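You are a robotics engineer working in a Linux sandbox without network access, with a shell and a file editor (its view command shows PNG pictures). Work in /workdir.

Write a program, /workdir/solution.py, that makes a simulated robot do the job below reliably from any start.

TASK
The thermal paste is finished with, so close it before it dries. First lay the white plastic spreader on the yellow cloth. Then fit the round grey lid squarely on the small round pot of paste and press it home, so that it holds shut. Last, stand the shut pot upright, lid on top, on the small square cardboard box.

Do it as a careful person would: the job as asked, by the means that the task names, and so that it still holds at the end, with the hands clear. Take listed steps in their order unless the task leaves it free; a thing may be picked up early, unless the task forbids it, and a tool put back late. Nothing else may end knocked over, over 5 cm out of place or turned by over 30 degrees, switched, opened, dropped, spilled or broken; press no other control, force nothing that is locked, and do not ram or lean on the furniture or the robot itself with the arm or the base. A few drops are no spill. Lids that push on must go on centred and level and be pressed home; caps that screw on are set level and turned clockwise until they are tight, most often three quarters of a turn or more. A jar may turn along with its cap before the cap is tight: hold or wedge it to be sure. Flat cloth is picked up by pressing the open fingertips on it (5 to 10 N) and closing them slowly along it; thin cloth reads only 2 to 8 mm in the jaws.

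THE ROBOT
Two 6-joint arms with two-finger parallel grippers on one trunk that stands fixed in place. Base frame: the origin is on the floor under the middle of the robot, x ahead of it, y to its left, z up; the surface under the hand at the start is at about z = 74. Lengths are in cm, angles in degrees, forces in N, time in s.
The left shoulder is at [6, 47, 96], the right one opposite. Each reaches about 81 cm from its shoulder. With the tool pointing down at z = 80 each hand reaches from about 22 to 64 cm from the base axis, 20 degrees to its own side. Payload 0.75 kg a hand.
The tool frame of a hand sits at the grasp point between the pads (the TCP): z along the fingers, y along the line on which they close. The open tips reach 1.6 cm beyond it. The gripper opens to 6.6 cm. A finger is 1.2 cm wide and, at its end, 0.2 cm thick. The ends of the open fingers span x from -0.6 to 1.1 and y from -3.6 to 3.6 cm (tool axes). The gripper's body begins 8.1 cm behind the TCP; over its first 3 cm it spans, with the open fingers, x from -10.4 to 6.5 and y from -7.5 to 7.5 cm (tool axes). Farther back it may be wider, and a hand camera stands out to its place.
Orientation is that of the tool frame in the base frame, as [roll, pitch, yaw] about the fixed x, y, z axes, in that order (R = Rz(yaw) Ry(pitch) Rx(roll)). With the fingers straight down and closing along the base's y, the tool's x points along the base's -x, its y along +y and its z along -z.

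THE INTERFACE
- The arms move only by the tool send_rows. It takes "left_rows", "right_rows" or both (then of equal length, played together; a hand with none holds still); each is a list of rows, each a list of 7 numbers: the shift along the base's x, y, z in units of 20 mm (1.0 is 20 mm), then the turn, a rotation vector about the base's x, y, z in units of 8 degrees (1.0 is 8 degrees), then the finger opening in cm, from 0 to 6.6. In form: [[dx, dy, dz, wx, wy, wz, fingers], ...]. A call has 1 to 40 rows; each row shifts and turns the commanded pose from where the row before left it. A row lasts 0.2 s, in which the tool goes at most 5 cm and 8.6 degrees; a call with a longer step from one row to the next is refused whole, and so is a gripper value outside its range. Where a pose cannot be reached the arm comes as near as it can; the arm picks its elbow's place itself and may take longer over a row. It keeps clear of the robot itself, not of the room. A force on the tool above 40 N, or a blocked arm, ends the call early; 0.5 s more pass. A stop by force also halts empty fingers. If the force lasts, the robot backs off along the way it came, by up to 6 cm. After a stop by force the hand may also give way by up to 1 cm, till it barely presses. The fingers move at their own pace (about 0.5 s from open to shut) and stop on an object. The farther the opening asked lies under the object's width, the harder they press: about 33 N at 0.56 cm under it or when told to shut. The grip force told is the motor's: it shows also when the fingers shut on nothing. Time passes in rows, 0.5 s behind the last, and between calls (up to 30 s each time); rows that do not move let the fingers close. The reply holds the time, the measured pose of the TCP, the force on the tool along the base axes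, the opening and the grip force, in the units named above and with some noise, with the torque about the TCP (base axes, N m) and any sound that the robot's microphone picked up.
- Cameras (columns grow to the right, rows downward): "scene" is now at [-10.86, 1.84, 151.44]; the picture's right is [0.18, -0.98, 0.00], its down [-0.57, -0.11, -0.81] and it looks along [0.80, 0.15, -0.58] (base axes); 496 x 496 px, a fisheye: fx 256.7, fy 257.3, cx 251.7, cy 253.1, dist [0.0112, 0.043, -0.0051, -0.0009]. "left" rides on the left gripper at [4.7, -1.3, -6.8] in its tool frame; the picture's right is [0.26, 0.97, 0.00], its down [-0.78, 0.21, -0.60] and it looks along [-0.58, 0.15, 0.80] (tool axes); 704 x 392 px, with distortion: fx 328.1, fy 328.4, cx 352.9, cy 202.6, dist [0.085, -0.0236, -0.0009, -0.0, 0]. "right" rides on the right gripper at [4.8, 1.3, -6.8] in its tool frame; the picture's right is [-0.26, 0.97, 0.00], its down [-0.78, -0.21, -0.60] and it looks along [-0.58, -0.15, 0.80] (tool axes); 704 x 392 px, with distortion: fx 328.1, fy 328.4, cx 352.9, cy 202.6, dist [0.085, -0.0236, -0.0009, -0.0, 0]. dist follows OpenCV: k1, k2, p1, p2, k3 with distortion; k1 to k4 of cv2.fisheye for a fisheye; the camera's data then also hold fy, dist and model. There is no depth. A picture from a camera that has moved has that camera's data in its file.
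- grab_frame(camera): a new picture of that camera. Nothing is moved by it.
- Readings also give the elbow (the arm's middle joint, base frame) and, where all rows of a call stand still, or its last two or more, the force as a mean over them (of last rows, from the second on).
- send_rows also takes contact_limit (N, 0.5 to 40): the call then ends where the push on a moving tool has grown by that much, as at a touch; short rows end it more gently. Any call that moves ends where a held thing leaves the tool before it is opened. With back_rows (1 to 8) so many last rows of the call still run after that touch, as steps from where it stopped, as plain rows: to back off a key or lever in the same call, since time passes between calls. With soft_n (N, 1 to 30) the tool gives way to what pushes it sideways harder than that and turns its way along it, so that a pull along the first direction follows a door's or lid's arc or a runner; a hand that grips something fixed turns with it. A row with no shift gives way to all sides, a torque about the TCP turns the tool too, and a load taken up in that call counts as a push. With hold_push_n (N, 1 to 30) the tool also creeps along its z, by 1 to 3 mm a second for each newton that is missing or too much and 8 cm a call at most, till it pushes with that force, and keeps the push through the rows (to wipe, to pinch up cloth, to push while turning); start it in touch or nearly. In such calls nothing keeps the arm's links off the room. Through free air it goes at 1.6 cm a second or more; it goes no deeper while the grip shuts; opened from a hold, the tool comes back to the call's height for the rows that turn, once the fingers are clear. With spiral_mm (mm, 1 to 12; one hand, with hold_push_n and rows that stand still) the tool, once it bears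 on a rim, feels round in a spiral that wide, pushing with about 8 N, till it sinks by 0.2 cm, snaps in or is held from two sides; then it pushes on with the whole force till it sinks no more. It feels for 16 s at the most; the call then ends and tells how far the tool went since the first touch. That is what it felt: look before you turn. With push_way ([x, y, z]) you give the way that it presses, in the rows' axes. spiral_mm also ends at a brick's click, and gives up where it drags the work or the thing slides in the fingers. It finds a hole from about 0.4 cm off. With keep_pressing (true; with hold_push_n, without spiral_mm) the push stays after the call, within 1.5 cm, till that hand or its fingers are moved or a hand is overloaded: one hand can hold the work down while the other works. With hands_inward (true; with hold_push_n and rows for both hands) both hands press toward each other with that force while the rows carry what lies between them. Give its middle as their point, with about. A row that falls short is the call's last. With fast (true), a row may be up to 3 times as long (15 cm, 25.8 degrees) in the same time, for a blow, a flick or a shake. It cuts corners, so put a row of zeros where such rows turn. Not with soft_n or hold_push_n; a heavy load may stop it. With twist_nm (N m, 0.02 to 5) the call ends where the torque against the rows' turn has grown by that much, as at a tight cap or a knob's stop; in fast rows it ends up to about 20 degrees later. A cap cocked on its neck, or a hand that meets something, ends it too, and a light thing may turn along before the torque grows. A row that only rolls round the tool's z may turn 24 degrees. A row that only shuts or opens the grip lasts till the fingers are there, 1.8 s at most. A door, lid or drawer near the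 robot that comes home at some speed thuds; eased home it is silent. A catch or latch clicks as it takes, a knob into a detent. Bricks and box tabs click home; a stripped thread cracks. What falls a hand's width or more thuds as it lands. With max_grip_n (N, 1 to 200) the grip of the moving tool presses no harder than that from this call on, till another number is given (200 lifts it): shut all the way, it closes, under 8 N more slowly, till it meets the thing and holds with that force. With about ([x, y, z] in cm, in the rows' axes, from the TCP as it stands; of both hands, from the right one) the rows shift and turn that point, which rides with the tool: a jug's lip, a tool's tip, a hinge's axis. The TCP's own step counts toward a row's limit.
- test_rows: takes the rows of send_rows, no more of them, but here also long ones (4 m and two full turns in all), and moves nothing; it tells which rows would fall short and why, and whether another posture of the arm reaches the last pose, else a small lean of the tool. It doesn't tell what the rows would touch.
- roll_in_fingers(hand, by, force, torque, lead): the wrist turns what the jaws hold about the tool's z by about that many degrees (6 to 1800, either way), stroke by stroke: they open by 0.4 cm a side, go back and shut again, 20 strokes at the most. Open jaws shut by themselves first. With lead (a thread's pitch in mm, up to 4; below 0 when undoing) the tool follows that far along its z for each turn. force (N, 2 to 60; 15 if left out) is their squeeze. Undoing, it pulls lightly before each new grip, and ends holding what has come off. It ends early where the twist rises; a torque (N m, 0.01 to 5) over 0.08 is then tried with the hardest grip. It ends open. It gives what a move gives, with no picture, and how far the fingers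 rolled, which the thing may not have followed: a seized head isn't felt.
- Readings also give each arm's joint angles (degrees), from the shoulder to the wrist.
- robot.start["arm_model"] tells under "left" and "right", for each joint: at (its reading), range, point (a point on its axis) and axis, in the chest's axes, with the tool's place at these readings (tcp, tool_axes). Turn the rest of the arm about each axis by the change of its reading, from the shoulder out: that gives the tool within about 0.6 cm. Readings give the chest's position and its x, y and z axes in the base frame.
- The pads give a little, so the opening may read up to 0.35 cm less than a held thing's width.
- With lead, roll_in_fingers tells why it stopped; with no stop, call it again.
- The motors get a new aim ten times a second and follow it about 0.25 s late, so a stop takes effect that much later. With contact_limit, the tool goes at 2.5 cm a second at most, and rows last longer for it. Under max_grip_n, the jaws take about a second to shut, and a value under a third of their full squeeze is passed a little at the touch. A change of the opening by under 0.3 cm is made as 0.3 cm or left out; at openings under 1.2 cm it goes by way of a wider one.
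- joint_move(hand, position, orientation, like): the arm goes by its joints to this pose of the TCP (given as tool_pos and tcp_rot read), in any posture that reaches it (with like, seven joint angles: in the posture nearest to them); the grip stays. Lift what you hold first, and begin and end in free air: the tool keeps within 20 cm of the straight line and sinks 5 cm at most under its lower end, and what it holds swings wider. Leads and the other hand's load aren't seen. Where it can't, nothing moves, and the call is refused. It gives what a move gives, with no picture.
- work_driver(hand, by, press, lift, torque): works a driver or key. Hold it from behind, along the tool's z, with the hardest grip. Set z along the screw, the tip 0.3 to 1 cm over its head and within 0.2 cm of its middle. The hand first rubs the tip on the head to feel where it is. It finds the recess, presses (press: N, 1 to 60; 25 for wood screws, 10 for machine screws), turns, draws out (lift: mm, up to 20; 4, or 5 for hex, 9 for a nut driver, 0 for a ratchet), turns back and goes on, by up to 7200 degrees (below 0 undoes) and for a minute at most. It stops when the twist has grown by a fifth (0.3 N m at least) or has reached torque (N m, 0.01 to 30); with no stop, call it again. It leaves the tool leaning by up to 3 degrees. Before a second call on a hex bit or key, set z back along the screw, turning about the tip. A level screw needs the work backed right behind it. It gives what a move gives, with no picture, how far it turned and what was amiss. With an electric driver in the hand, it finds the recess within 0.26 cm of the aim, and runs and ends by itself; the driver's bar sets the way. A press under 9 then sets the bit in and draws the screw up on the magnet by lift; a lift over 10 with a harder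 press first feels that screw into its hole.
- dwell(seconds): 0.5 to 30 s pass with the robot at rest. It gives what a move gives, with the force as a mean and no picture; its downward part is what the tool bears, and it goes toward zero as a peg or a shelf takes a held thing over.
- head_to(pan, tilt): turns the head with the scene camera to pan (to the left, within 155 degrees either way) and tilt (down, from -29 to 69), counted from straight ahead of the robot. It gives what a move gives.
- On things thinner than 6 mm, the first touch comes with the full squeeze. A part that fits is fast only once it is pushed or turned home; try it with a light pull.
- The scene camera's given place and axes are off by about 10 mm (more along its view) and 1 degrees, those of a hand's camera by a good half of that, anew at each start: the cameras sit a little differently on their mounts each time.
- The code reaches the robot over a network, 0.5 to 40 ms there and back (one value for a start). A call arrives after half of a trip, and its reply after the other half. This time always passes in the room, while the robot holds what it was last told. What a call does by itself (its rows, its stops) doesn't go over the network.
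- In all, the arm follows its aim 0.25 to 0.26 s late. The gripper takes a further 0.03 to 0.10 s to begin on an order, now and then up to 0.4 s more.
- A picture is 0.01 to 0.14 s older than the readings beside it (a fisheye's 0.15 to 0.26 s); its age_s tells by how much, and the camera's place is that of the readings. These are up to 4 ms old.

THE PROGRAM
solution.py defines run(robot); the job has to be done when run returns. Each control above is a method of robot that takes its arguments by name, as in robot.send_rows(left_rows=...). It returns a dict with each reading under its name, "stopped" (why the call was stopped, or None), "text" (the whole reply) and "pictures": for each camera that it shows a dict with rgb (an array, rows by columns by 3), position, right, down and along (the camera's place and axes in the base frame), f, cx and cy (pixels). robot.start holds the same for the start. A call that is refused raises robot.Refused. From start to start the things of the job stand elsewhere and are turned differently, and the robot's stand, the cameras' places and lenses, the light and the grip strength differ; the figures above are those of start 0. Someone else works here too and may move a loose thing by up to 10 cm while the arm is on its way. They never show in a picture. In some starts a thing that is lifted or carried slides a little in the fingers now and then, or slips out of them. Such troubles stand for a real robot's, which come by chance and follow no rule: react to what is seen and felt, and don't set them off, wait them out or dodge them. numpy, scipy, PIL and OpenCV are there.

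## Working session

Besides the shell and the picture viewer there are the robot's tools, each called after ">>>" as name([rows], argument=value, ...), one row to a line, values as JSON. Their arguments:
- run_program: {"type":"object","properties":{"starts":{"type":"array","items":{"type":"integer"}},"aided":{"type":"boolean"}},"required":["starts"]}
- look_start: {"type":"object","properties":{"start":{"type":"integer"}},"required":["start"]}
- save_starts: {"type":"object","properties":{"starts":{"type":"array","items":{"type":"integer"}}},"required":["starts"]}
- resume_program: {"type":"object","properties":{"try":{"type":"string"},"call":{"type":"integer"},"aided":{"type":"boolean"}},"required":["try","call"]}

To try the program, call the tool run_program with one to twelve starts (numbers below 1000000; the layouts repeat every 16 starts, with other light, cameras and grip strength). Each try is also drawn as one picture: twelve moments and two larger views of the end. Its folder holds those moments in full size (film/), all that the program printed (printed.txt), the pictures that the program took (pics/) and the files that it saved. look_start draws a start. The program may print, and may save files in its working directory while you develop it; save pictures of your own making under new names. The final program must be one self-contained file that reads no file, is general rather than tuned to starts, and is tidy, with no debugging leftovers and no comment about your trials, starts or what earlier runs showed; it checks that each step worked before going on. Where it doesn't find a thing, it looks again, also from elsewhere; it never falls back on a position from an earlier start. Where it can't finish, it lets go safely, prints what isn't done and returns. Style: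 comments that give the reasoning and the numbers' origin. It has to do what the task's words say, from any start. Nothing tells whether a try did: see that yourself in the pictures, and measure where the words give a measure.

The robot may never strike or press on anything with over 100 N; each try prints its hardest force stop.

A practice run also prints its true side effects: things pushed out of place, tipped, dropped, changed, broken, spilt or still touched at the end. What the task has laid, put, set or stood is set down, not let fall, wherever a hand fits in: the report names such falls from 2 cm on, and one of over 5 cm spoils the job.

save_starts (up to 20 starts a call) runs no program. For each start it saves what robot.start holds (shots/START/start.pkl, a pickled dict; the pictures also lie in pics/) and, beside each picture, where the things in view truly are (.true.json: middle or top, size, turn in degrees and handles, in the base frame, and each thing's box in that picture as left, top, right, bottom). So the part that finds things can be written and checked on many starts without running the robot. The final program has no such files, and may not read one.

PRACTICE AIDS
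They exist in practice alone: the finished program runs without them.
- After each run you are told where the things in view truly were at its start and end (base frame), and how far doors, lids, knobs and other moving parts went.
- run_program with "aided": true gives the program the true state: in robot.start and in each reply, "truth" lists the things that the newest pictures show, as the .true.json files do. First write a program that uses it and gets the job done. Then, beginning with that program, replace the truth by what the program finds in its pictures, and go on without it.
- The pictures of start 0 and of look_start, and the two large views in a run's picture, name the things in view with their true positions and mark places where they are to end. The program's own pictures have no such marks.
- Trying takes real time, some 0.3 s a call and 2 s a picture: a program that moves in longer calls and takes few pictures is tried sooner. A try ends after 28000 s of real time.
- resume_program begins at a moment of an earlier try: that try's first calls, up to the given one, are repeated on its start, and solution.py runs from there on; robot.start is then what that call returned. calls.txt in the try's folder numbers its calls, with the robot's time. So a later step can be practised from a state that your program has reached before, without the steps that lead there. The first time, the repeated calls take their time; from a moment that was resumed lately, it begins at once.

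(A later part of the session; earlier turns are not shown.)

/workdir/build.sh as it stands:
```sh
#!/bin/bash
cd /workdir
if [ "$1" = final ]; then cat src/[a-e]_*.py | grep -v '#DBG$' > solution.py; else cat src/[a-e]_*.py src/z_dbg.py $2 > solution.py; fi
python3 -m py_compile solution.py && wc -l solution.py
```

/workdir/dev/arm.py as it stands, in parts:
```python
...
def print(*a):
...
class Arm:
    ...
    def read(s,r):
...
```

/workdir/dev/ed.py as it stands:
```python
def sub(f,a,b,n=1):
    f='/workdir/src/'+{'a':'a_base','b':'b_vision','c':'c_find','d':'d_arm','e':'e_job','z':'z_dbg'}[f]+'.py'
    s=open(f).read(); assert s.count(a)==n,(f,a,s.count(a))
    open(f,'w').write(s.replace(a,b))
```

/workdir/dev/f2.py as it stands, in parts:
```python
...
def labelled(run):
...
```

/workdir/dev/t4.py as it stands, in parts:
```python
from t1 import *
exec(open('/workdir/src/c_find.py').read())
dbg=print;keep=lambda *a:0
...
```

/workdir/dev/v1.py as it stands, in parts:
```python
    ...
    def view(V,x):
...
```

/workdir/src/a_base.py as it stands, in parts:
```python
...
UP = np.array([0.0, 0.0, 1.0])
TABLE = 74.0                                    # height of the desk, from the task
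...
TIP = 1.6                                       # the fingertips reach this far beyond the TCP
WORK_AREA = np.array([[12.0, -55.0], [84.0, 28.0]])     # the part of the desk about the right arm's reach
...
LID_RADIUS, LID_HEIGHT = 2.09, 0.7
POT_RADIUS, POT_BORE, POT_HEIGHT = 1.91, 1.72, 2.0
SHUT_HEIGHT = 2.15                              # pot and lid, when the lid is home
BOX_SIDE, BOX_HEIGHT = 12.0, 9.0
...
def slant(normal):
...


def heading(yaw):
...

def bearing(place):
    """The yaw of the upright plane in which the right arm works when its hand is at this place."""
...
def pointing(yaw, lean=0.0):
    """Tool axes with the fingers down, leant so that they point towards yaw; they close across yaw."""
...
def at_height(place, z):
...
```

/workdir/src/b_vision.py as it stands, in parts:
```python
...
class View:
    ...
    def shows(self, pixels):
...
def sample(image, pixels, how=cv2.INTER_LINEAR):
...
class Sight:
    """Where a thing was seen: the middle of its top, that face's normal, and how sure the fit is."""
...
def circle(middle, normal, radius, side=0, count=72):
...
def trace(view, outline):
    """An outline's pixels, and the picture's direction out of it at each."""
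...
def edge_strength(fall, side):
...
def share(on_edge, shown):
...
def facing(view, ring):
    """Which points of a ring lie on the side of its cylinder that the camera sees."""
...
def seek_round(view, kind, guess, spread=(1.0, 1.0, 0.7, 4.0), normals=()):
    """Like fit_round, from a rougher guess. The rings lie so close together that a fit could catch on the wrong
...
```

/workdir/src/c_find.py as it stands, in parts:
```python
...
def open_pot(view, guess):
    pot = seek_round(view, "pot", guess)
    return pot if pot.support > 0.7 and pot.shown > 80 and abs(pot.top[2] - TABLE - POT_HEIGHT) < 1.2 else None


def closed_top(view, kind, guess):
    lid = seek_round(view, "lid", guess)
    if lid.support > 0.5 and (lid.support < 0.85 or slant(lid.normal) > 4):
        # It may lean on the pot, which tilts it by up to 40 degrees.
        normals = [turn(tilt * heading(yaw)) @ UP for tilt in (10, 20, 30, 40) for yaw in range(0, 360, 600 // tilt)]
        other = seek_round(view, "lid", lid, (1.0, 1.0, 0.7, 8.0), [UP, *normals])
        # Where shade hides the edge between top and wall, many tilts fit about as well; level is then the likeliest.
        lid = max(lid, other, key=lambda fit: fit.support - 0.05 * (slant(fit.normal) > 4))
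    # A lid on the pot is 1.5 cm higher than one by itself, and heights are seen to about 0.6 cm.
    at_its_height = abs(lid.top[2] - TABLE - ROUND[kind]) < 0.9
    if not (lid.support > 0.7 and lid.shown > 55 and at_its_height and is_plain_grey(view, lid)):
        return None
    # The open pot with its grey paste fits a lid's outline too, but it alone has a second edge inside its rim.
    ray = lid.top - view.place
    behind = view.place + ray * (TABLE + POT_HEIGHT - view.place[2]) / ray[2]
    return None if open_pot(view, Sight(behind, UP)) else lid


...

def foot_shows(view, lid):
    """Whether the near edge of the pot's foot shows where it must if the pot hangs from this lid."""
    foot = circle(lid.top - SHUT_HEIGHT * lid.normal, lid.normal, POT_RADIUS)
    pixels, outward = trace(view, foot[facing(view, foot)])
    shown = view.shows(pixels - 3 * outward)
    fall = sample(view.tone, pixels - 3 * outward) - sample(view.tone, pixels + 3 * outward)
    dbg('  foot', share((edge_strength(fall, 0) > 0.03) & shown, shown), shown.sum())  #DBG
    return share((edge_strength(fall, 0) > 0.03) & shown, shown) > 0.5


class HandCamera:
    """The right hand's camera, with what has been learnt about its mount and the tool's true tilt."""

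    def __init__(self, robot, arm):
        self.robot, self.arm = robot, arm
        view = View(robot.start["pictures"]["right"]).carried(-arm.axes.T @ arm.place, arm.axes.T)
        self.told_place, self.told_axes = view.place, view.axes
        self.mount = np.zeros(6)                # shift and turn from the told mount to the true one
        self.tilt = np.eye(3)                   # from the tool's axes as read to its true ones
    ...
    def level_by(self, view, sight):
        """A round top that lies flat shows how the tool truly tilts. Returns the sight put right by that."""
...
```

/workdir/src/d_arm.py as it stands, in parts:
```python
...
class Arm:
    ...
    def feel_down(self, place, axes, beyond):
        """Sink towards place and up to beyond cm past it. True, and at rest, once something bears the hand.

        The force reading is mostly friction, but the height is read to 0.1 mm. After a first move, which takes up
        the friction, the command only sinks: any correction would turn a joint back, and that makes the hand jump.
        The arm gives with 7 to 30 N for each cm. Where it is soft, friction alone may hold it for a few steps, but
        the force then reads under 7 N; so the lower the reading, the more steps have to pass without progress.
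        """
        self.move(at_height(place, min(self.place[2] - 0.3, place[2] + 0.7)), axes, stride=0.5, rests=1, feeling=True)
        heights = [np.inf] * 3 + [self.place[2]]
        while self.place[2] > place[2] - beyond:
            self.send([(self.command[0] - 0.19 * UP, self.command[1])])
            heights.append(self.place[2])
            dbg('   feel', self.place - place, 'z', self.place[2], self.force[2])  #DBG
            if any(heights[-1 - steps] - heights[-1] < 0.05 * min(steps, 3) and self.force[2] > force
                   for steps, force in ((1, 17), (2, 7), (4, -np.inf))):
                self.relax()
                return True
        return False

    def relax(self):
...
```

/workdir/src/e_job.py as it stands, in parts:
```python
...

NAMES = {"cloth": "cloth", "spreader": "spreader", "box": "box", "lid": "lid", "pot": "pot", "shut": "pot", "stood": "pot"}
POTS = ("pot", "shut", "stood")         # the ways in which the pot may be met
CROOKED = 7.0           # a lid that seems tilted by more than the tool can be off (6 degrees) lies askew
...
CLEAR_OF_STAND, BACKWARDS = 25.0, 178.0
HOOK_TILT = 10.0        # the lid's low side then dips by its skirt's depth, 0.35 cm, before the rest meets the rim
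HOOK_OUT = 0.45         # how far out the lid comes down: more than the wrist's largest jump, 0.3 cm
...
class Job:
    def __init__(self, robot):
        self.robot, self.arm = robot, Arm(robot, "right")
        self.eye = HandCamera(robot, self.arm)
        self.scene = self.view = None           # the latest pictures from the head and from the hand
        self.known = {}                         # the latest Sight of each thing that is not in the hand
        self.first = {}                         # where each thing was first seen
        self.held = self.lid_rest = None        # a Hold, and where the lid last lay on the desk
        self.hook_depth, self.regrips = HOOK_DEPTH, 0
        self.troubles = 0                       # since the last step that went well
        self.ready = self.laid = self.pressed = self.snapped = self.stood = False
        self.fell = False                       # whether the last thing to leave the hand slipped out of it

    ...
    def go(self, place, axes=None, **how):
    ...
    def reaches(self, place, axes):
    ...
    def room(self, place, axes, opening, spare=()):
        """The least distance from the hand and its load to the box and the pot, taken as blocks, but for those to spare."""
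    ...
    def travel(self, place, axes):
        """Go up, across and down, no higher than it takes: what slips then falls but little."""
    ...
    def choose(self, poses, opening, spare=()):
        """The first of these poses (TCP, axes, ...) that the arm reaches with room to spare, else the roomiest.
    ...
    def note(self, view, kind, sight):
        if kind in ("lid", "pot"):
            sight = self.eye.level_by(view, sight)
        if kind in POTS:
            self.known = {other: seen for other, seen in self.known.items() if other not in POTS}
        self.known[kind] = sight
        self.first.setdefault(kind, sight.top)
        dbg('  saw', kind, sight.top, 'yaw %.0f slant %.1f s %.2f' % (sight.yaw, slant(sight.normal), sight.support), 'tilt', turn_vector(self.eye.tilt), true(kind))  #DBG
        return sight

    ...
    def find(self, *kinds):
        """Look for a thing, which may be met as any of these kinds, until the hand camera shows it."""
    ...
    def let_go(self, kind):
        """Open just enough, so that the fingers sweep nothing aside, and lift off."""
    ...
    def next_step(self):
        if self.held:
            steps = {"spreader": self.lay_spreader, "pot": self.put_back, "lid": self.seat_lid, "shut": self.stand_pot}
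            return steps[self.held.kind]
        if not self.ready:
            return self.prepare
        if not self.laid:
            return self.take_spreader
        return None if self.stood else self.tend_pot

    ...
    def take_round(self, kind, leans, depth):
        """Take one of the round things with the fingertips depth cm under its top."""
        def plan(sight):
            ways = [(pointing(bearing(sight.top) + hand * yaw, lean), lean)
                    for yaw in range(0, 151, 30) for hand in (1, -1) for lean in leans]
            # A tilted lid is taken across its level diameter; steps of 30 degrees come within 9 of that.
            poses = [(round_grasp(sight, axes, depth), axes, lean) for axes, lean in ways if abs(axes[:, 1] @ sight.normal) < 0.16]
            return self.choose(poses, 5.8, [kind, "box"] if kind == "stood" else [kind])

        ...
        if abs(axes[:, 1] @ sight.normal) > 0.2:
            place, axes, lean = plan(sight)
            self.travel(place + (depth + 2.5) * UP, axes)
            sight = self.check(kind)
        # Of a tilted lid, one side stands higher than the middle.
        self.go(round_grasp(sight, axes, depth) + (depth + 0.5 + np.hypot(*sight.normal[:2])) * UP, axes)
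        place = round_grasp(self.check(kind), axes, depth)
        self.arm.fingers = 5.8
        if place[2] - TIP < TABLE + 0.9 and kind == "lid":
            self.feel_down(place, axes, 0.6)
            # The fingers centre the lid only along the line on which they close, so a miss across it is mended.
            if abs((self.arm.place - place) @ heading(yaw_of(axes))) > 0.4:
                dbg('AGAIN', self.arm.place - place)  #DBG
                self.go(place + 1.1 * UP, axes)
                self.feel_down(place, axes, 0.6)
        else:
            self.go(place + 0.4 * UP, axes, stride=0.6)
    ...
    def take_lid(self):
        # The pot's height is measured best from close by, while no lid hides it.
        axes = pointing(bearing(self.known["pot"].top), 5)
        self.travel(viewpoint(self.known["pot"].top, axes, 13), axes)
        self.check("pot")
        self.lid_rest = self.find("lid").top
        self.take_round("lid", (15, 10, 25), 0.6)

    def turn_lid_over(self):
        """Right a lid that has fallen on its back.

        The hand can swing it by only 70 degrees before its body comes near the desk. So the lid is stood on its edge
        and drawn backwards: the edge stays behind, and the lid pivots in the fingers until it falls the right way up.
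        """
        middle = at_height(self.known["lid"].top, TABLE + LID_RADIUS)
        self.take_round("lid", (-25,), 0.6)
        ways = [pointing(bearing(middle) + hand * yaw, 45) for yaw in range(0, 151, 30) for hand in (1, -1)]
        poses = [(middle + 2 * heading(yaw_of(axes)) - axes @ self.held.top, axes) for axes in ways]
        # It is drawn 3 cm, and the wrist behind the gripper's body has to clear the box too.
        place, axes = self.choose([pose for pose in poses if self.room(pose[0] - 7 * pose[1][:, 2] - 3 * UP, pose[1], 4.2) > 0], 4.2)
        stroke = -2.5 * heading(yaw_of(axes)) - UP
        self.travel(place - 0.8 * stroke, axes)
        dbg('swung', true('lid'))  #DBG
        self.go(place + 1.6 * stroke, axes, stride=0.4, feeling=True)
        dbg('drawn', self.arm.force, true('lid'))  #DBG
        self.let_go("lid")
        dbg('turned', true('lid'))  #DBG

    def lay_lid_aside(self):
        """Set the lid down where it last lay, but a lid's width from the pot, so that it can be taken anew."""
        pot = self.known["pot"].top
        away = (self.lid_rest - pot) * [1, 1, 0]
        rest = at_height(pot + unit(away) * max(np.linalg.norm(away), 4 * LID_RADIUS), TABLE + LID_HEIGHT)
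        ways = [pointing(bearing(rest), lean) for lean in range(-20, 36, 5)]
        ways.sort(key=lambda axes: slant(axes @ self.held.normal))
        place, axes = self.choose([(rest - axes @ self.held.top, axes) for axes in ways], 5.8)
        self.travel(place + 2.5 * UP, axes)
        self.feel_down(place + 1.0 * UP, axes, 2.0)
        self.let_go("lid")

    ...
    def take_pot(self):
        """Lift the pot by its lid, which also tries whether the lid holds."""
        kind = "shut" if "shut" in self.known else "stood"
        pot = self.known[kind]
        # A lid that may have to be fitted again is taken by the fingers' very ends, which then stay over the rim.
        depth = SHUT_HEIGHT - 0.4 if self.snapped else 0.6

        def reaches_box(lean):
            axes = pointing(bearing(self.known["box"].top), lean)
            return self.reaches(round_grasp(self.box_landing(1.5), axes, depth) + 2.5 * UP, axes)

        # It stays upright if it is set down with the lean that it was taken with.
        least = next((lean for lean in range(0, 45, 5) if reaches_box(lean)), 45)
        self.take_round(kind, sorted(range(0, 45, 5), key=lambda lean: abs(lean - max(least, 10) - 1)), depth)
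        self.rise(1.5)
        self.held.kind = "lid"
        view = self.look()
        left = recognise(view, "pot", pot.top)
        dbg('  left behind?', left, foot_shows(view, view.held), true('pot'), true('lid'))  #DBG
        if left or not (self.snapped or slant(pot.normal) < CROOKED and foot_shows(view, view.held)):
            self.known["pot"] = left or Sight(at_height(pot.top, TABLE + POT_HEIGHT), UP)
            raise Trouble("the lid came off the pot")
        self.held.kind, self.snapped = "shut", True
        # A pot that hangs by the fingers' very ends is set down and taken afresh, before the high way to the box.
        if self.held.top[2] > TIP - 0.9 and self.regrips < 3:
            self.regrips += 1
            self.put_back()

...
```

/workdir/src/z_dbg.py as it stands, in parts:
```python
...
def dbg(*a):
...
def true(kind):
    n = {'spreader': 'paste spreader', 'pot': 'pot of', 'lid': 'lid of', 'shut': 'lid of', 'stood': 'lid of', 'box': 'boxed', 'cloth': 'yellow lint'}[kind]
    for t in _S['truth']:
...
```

```bash
cd /workdir && sed -i '1s/split("if __name__")/split("\\nif __name__")/' dev/f4.py && python3 dev/f4.py
```

```text
UD as pot 036_start118 17 (0.14, 0.17, 0.07, 29) 0.83
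UD as pot 037_start0 7 (0.27, 0.31, 0.23, 26) 0.86
UD as pot 037_start1 7 (0.21, 0.17, 0.17, 24) 0.83
UD as pot 037_start1 9 (1, 1, 1, 0) 0.71
UD as pot 037_start2 7 (0.3, 0.3, 0.22, 23) 0.87
UD as pot 037_start3 7 (0.38, 0.38, 0.29, 21) 0.8
UD as pot 037_start3 10 (0.21, 0.25, 0.12, 24) 0.8
UD as pot 037_start3 11 (0.84, 0.79, 0.42, 19) 0.76
UD as pot 038_start4 9 (0.21, 0.12, 0.08, 24) 0.73
UD as pot 038_start6 9 (0.24, 0.2, 0.16, 25) 0.8
39
(0.84, 1.0, 0.96, 25, 0.96, 13, '036_start123', 9)
(0.92, 0.96, 0.96, 26, 0.94, 19, '038_start5', 3)
(0.92, 1.0, 0.96, 26, 0.9, 20, '038_start4', 3)
(0.96, 1.0, 0.96, 23, 0.95, 19, '036_start116', 8)
(0.96, 1.0, 0.96, 24, 0.9, 20, '036_start121', 13)
(0.96, 1.0, 0.96, 25, 0.97, 20, '036_start123', 8)
61
(0, 0.26, 0.25, 0.4, 0.15, 0.99, 13, 3, '038_start4', 5)
(0, 0.25, 0.24, 0.36, 0.25, 1.0, 12, 1, '038_start7', 5)
(0, 0.29, 0.28, 0.26, 0.06, 1.0, 13, 2, '038_start8', 13)
(0, 0.01, 0.01, 0.24, 0.0, 0.97, 10, 0, '036_start119', 12)
(0, 0.12, 0.14, 0.24, 0.12, 1.0, 10, 3, '037_start2', 6)
(0, 0.07, 0.04, 0.21, 0.08, 1.0, 10, 1, '038_start7', 6)
(0, 0.19, 0.21, 0.18, 0.11, 1.0, 13, 2, '037_start0', 5)
(0, 0.1, 0.11, 0.17, 0.08, 1.0, 11, 1, '037_start0', 6)
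40
(180, 0.29, 0.33, 0.0, 0.0, 0.82, 31, 3, '037_start3', 8)
(180, 0.04, 0.03, 0.0, 0.0, 0.79, 37, 3, '037_start3', 13)
(180, 0.5, 0.56, 0.0, 0.0, 0.91, 32, 5, '038_start4', 7)
(180, 0.0, 0.0, 0.0, 0.0, 1.0, 12, 2, '038_start7', 10)
(180, 0.22, 0.32, 0.07, 0.04, 0.71, 31, 18, '038_start6', 7)
(180, 0.11, 0.06, 0.1, 0.03, 1.0, 13, 2, '037_start0', 9)
(180, 0.03, 0.04, 0.1, 0.0, 1.0, 13, 2, '037_start1', 9)
(180, 0.12, 0.1, 0.12, 0.06, 1.0, 13, 2, '038_start6', 10)
(180, 0.14, 0.12, 0.14, 0.08, 0.86, 14, 2, '038_start4', 8)
(180, 0.38, 0.43, 0.25, 0.06, 0.84, 21, 2, '037_start1', 7)
(180, 0.42, 0.53, 0.31, 0.11, 0.91, 20, 2, '037_start3', 7)
(180, 0.26, 0.19, 0.32, 0.06, 0.8, 10, 0, '036_start118', 47)
(180, 0.44, 0.53, 0.36, 0.15, 0.96, 29, 1, '036_start118', 45)
(180, 0.26, 0.35, 0.39, 0.38, 0.76, 12, 6, '038_start7', 8)
(180, 0.86, 0.89, 0.47, 0.4, 0.91, 32, 1, '037_start0', 8)
(180, 0.85, 0.82, 0.5, 0.42, 0.98, 32, 2, '037_start1', 8)
(180, 0.36, 0.5, 0.53, 0.49, 0.76, 11, 8, '037_start0', 10)
(180, 0.86, 0.86, 0.53, 0.42, 0.92, 31, 1, '037_start2', 8)
(180, 0.89, 0.89, 0.57, 0.53, 0.96, 32, 1, '036_start118', 18)
(180, 0.49, 0.6, 0.67, 0.61, 0.8, 19, 1, '037_start3', 11)
(180, 1.0, 1.0, 0.68, 0.57, 0.98, 30, 2, '038_start7', 7)
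(180, 0.61, 0.71, 0.72, 0.71, 0.8, 19, 5, '036_start118', 44)
(180, 0.28, 0.65, 0.82, 0.69, 0.79, 10, 3, '036_start118', 20)
(180, 0.99, 0.99, 0.86, 0.67, 0.96, 18, 3, '037_start3', 10)
(180, 0.99, 0.99, 0.89, 0.79, 0.92, 21, 0, '036_start118', 17)
(180, 1.0, 1.0, 0.93, 0.71, 0.94, 21, 1, '037_start0', 7)
(180, 1.0, 1.0, 0.93, 0.81, 0.99, 20, 2, '038_start4', 9)
(180, 0.99, 0.99, 0.96, 0.92, 0.97, 19, 1, '037_start3', 15)
(180, 0.76, 0.97, 0.97, 0.92, 0.99, 13, 3, '038_start6', 8)
(180, 1.0, 1.0, 1.0, 1.0, 0.95, 18, 1, '036_start118', 59)
(180, 0.97, 1.0, 1.0, 1.0, 1.0, 12, 3, '037_start1', 10)
(180, 0.9, 0.99, 1.0, 1.0, 1.0, 11, 3, '037_start1', 11)
(180, 1.0, 1.0, 1.0, 0.79, 0.93, 20, 1, '037_start2', 7)
(180, 0.88, 1.0, 1.0, 1.0, 1.0, 13, 1, '037_start2', 9)
(180, 0.78, 1.0, 1.0, 1.0, 1.0, 10, 2, '037_start2', 10)
(180, 0.86, 0.99, 1.0, 1.0, 0.99, 13, 1, '038_start4', 10)
(180, 1.0, 1.0, 1.0, 0.97, 0.96, 20, 3, '038_start6', 9)
(180, 1.0, 1.0, 1.0, 1.0, 0.95, 18, 2, '038_start7', 9)
(180, 0.82, 1.0, 1.0, 1.0, 1.0, 12, 2, '038_start7', 11)
(180, 0.43, 0.96, 1.0, 1.0, 1.0, 10, 1, '038_start7', 12)
```

```bash
cd /workdir && cat > /tmp/e5.py <<'EOF'
import sys; sys.path.insert(0,'/workdir/dev')
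from ed import sub
sub('a', "LID_RADIUS, LID_HEIGHT = 2.09, 0.7\n", "LID_RADIUS, LID_BORE, LID_HEIGHT = 2.09, 1.94, 0.7\n")
sub('a', """# The round things, and how high their tops stand over the desk. "shut" is the pot with the lid on it.
ROUND = {"lid": LID_HEIGHT, "pot": POT_HEIGHT, "shut": SHUT_HEIGHT, "stood": BOX_HEIGHT + SHUT_HEIGHT}
""", """# The round things, and how high their tops stand over the desk. "upturned" is the lid on its back, "shut" is the
# pot with the lid on it, and "stood" is that on the box.
ROUND = {"lid": LID_HEIGHT, "upturned": LID_HEIGHT, "pot": POT_HEIGHT, "shut": SHUT_HEIGHT, "stood": BOX_HEIGHT + SHUT_HEIGHT}
""")
sub('b', """    near = facing(view, circle(guess.top - height * guess.normal, guess.normal, radius))
""", """    bores = {"pot": [POT_BORE], "upturned": [LID_BORE]}.get(kind, [])
    near = facing(view, circle(guess.top - height * guess.normal, guess.normal, radius))
""")
sub('b', "np.vstack(rings + [circle(top, normal, POT_BORE, -1)] * side)", "np.vstack(rings + [circle(top, normal, bore, -1) for bore in bores])")
EOF
python3 /tmp/e5.py; cat > dev/f5.py <<'EOF'
exec(open('/workdir/dev/f3.py').read().split("\nif __name__")[0])
N=[]
for run in sorted(glob.glob('/workdir/runs/03[4-8]_*')):
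    run=run.split('/')[-1]
    try: ll=labelled(run)
    except Exception as e: continue
    for k,v,c,t,s in ll[:16]:
        if t not in (0,180) or abs(c[2]-74.3)>.2: continue
        d=np.linalg.norm(c-v.place)
        p=seek_round(v,'lid',Sight(c+[0,0,.35],UP))
        if p.support<.7 or p.shown<55: continue
        l=seek_round(v,'upturned',p); m=seek_round(v,'upturned',Sight(p.top*[1,1,0]+[0,0,74.7],UP))
        N.append((t,round(float(l.support),2),round(float(m.support),2),round(d),round(slant(l.normal)),round(float(l.top[2]),1),run,k))
A=sorted([n for n in N if n[0]==0],key=lambda n:-n[1]); print(len(A)); [print(n) for n in A[:6]]
A=sorted([n for n in N if n[0]==180],key=lambda n:n[1]); print(len(A)); [print(n) for n in A[:22]]
EOF
python3 dev/f5.py
```

```text
61
(0, 0.66, 0.65, 20, 2, 75.1, '038_start8', 4)
(0, 0.64, 0.64, 19, 1, 74.9, '038_start7', 4)
(0, 0.62, 0.62, 21, 1, 74.7, '038_start4', 4)
(0, 0.62, 0.62, 13, 2, 75.0, '038_start8', 13)
(0, 0.6, 0.6, 12, 1, 74.8, '036_start121', 16)
(0, 0.6, 0.61, 10, 0, 75.0, '036_start123', 12)
40
(180, 0.66, 0.45, 37, 2, 75.6, '037_start3', 13)
(180, 0.69, 0.69, 32, 14, 73.4, '037_start1', 8)
(180, 0.75, 0.67, 31, 3, 74.9, '037_start2', 8)
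(180, 0.76, 0.78, 32, 1, 75.2, '037_start0', 8)
(180, 0.8, 0.81, 31, 1, 75.4, '037_start3', 8)
(180, 0.86, 0.85, 32, 1, 74.9, '036_start118', 18)
(180, 0.93, 0.92, 31, 2, 75.2, '038_start6', 7)
(180, 0.94, 0.94, 13, 3, 74.3, '037_start1', 9)
(180, 0.94, 0.94, 19, 3, 75.0, '037_start3', 11)
(180, 0.94, 0.95, 32, 1, 75.4, '038_start4', 7)
(180, 0.95, 0.95, 21, 1, 74.9, '036_start118', 17)
(180, 0.96, 0.95, 10, 0, 75.0, '036_start118', 20)
(180, 0.96, 0.96, 18, 1, 74.9, '036_start118', 59)
(180, 0.96, 0.96, 21, 0, 74.8, '037_start0', 7)
(180, 0.96, 0.97, 21, 1, 74.8, '037_start1', 7)
(180, 0.96, 0.96, 20, 1, 74.9, '037_start2', 7)
(180, 0.96, 0.96, 20, 2, 74.9, '037_start3', 7)
(180, 0.96, 0.96, 18, 3, 74.9, '037_start3', 10)
(180, 0.96, 0.96, 14, 2, 74.8, '038_start4', 8)
(180, 0.97, 0.97, 11, 1, 74.8, '037_start0', 10)
(180, 0.97, 0.98, 19, 1, 74.9, '037_start3', 15)
(180, 0.97, 0.98, 13, 3, 74.3, '038_start4', 10)
```

```bash
cd /workdir && cat > /tmp/e6.py <<'EOF'
import sys,re; sys.path.insert(0,'/workdir/dev')
from ed import sub
s=open('/workdir/src/e_job.py').read()
a=s.index("    def turn_lid_over(self):"); b=s.index("    def lay_lid_aside(self):")
s=s[:a]+'''    def turn_lid_over(self):
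        """Right a lid that had fallen on its back.

        The hand can swing it by only 70 degrees before its body comes near the desk. So the lid is then stroked down
        along the desk: its low edge stays behind, and it pivots in the fingers until it lies nearly flat again.
        """
        strokes = []
        for spot in (self.lid_rest, self.first["lid"]):
            for yaw in bearing(spot) + np.array(YAWS):
                axes, slope = pointing(yaw, -SWING), 2.5 * heading(yaw) - UP
                # It lands after a third of the stroke; the rest is a quarter turn about its edge, and some slip.
                landing = at_height(spot, TABLE + LID_RADIUS) - 3 * heading(yaw) - axes @ self.held.top
                start = landing - 0.8 * slope
                if self.reaches(start, axes) and self.room(start, axes, 4.2) > 0.4:
                    strokes.append((landing + 1.6 * slope, axes, start))
        end, axes, start = self.choose(strokes, 5.8)
        self.travel(start, axes)
        dbg('swung', true('lid'))  #DBG
        self.go(end, axes, stride=0.4, feeling=True)
        dbg('drawn', self.arm.force, true('lid'))  #DBG
        self.arm.relax()
        self.let_go("lid")
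        dbg('turned', true('lid'))  #DBG

'''+s[b:]
open('/workdir/src/e_job.py','w').write(s)
sub('e', '''NAMES = {"cloth": "cloth", "spreader": "spreader", "box": "box", "lid": "lid", "pot": "pot", "shut": "pot", "stood": "pot"}
''', '''NAMES = {"cloth": "cloth", "spreader": "spreader", "box": "box", "lid": "lid", "upturned": "lid",
         "pot": "pot", "shut": "pot", "stood": "pot"}
''')
sub('e', "HOOK_TILT = 10.0 ", """YAWS = (0, 30, -30, 60, -60, 90, -90, 120, -120, 150, -150)     # from the arm's own plane, the easiest first
SWING = 35              # the lean, either way, that keeps the gripper's body 2 cm over the desk
HOOK_TILT = 10.0 """)
sub('e', """            ways = [(pointing(bearing(sight.top) + hand * yaw, lean), lean)
                    for yaw in range(0, 151, 30) for hand in (1, -1) for lean in leans]
""", """            ways = [(pointing(bearing(sight.top) + yaw, lean), lean) for yaw in YAWS for lean in leans]
""")
sub('e', """        if kind in ("lid", "pot"):
            sight = self.eye.level_by(view, sight)
        if kind in POTS:
            self.known = {other: seen for other, seen in self.known.items() if other not in POTS}
        self.known[kind] = sight
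        self.first.setdefault(kind, sight.top)
""", """        if kind in ("lid", "upturned", "pot"):
            sight = self.eye.level_by(view, sight)
        self.known = {other: seen for other, seen in self.known.items() if NAMES[other] != NAMES[kind]}
        self.known[kind] = sight
        self.first.setdefault(NAMES[kind], sight.top)
""")
sub('e', """if place[2] - TIP < TABLE + 0.9 and kind == "lid":""", """if place[2] - TIP < TABLE + 0.9 and kind not in POTS:""")
sub('e', """        self.lid_rest = self.find("lid").top
        self.take_round("lid", (15, 10, 25), 0.6)
""", """        self.lid_rest = self.find("lid", "upturned").top
        if "lid" in self.known:
            self.take_round("lid", (15, 10, 25), 0.6)
        else:
            self.take_round("upturned", (SWING,), 0.6)
""")
sub('e', """            steps = {"spreader": self.lay_spreader, "pot": self.put_back, "lid": self.seat_lid, "shut": self.stand_pot}
""", """            steps = {"spreader": self.lay_spreader, "upturned": self.turn_lid_over, "lid": self.seat_lid,
                     "pot": self.put_back, "shut": self.stand_pot}
""")
sub('e', """        self.held = self.lid_rest = None        # a Hold, and where the lid last lay on the desk
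""", """        self.held = None                        # a Hold
        self.lid_rest = at_height(WORK_AREA.mean(0), TABLE)     # where the lid last lay on the desk
""")
sub('c', """    pot = seek_round(view, "pot", guess)
    return pot if pot.support > 0.7 and pot.shown > 80 and abs(pot.top[2] - TABLE - POT_HEIGHT) < 1.2 else None
""", """    pot = seek_round(view, "pot", guess)
    fits = pot.support > 0.7 and pot.shown > 80 and abs(pot.top[2] - TABLE - POT_HEIGHT) < 1.2
    # An upturned lid has two edges as well, and only its low wall tells it from the pot.
    return pot if fits and foot_shows(view, pot, POT_HEIGHT, if_hidden=True) else None
""")
sub('c', """    lid = seek_round(view, "lid", guess)
    if lid.support > 0.5 and (lid.support < 0.85 or slant(lid.normal) > 4):
""", """    lid = seek_round(view, "lid", guess)
    if lid.support > 0.5 and kind in ("lid", "upturned"):
        # Only on its back does it show a second edge inside its rim; without that, 0.6 of this outline fits.
        hollow = seek_round(view, "upturned", lid)
        if (hollow.support > 0.8) != (kind == "upturned"):
            return None
    if lid.support > 0.5 and kind == "upturned":
        lid = hollow
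    elif lid.support > 0.5 and (lid.support < 0.85 or slant(lid.normal) > 4):
""")
s=open('/workdir/src/c_find.py').read()
a=s.index("def foot_shows("); b=s.index("class HandCamera")
s=s[:a]+'''def foot_shows(view, sight, depth, if_hidden):
    """Whether the near edge of the pot's foot shows depth cm under this round top."""
    foot = circle(sight.top - depth * sight.normal, sight.normal, POT_RADIUS)
    pixels, outward = trace(view, foot)
    shown = view.shows(pixels - 3 * outward) & facing(view, foot)
    fall = sample(view.tone, pixels - 3 * outward) - sample(view.tone, pixels + 3 * outward)
    dbg('  foot', share((edge_strength(fall, 0) > 0.03) & shown, shown), shown.sum())  #DBG
    return share((edge_strength(fall, 0) > 0.03) & shown, shown) > 0.5 if shown.sum() > 8 else if_hidden


'''+s[b:]
open('/workdir/src/c_find.py','w').write(s)
sub('e', "slant(pot.normal) < CROOKED and foot_shows(view, view.held)):", "slant(pot.normal) < CROOKED and foot_shows(view, view.held, SHUT_HEIGHT, if_hidden=False)):")
sub('e', "left, foot_shows(view, view.held), true", "left, foot_shows(view, view.held, SHUT_HEIGHT, False), true")
sub('d', "heights = [np.inf] * 3 + [self.place[2]]", "heights = [np.inf] * 7 + [self.place[2]]")
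sub('d', "((1, 17), (2, 7), (4, -np.inf))", "((1, 17), (2, 7), (4, 3), (8, -np.inf))")
sub('z', "'lid': 'lid of',", "'lid': 'lid of', 'upturned': 'lid of',")
EOF
python3 /tmp/e6.py; sed -n '/^def closed_top/,/^def is_plain/p' src/c_find.py; sed -n '/def fetch_out/,/def next_step/p' src/e_job.py
```

```text
def closed_top(view, kind, guess):
    lid = seek_round(view, "lid", guess)
    if lid.support > 0.5 and kind in ("lid", "upturned"):
        # Only on its back does it show a second edge inside its rim; without that, 0.6 of this outline fits.
        hollow = seek_round(view, "upturned", lid)
        if (hollow.support > 0.8) != (kind == "upturned"):
            return None
    if lid.support > 0.5 and kind == "upturned":
        lid = hollow
    elif lid.support > 0.5 and (lid.support < 0.85 or slant(lid.normal) > 4):
        # It may lean on the pot, which tilts it by up to 40 degrees.
        normals = [turn(tilt * heading(yaw)) @ UP for tilt in (10, 20, 30, 40) for yaw in range(0, 360, 600 // tilt)]
        other = seek_round(view, "lid", lid, (1.0, 1.0, 0.7, 8.0), [UP, *normals])
        # Where shade hides the edge between top and wall, many tilts fit about as well; level is then the likeliest.
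        lid = max(lid, other, key=lambda fit: fit.support - 0.05 * (slant(fit.normal) > 4))
    # A lid on the pot is 1.5 cm higher than one by itself, and heights are seen to about 0.6 cm.
    at_its_height = abs(lid.top[2] - TABLE - ROUND[kind]) < 0.9
    if not (lid.support > 0.7 and lid.shown > 55 and at_its_height and is_plain_grey(view, lid)):
        return None
    # The open pot with its grey paste fits a lid's outline too, but it alone has a second edge inside its rim.
    ray = lid.top - view.place
    behind = view.place + ray * (TABLE + POT_HEIGHT - view.place[2]) / ray[2]
    return None if open_pot(view, Sight(behind, UP)) else lid


def is_plain_grey(view, sight):
    def fetch_out(self, sight):
        """Set a thing taken from beside the stand down well clear of it, about where it first lay, since there is room."""
        place, axes, kind = self.held.origin
        self.held.origin = (place + (beyond_x(self.first[kind], CLEAR_OF_STAND + 4) - sight.top) * [1, 1, 0], axes, kind)
        self.put_back()

    # ---- the steps

    def next_step(self):
```

```bash
cd /workdir && cat > /tmp/e7.py <<'EOF'
import sys,re; sys.path.insert(0,'/workdir/dev')
from ed import sub
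sub('c', """    if lid.support > 0.5 and kind in ("lid", "upturned"):
""", """    if lid.support < 0.5:
        return None
    if kind in ("lid", "upturned"):
""")
sub('c', """    if lid.support > 0.5 and kind == "upturned":
        lid = hollow
    elif lid.support > 0.5 and (lid.support < 0.85 or slant(lid.normal) > 4):
""", """    if kind == "upturned":
        lid = hollow
    elif lid.support < 0.85 or slant(lid.normal) > 4:
""")
sub('c', "# The open pot with its grey paste fits a lid's outline too, but it alone has a second edge inside its rim.", "# The open pot with its grey paste fits a lid's outline too, as if it stood farther off.")
EOF
python3 /tmp/e7.py
cat > dev/f6.py <<'EOF'
def _run(robot, _r=_run):
    take_lid, done = Job.take_lid, []
    def first(self):
        if done: return take_lid(self)
        done.append(1)
        self.lid_rest = self.find('lid').top
        self.take_round('lid', (SWING,), 0.6); self.held.kind = 'upturned'
    Job.take_lid = first
    prepare = Job.prepare
    def prep(self): prepare(self); self.laid = True
    Job.prepare = prep
    def stop(self): raise SystemExit
    Job.seat_lid = stop
    try: _r(robot)
    except SystemExit: dbg('final', true('lid'))
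EOF
./build.sh dev dev/f6.py
```

```text
1560 solution.py
```

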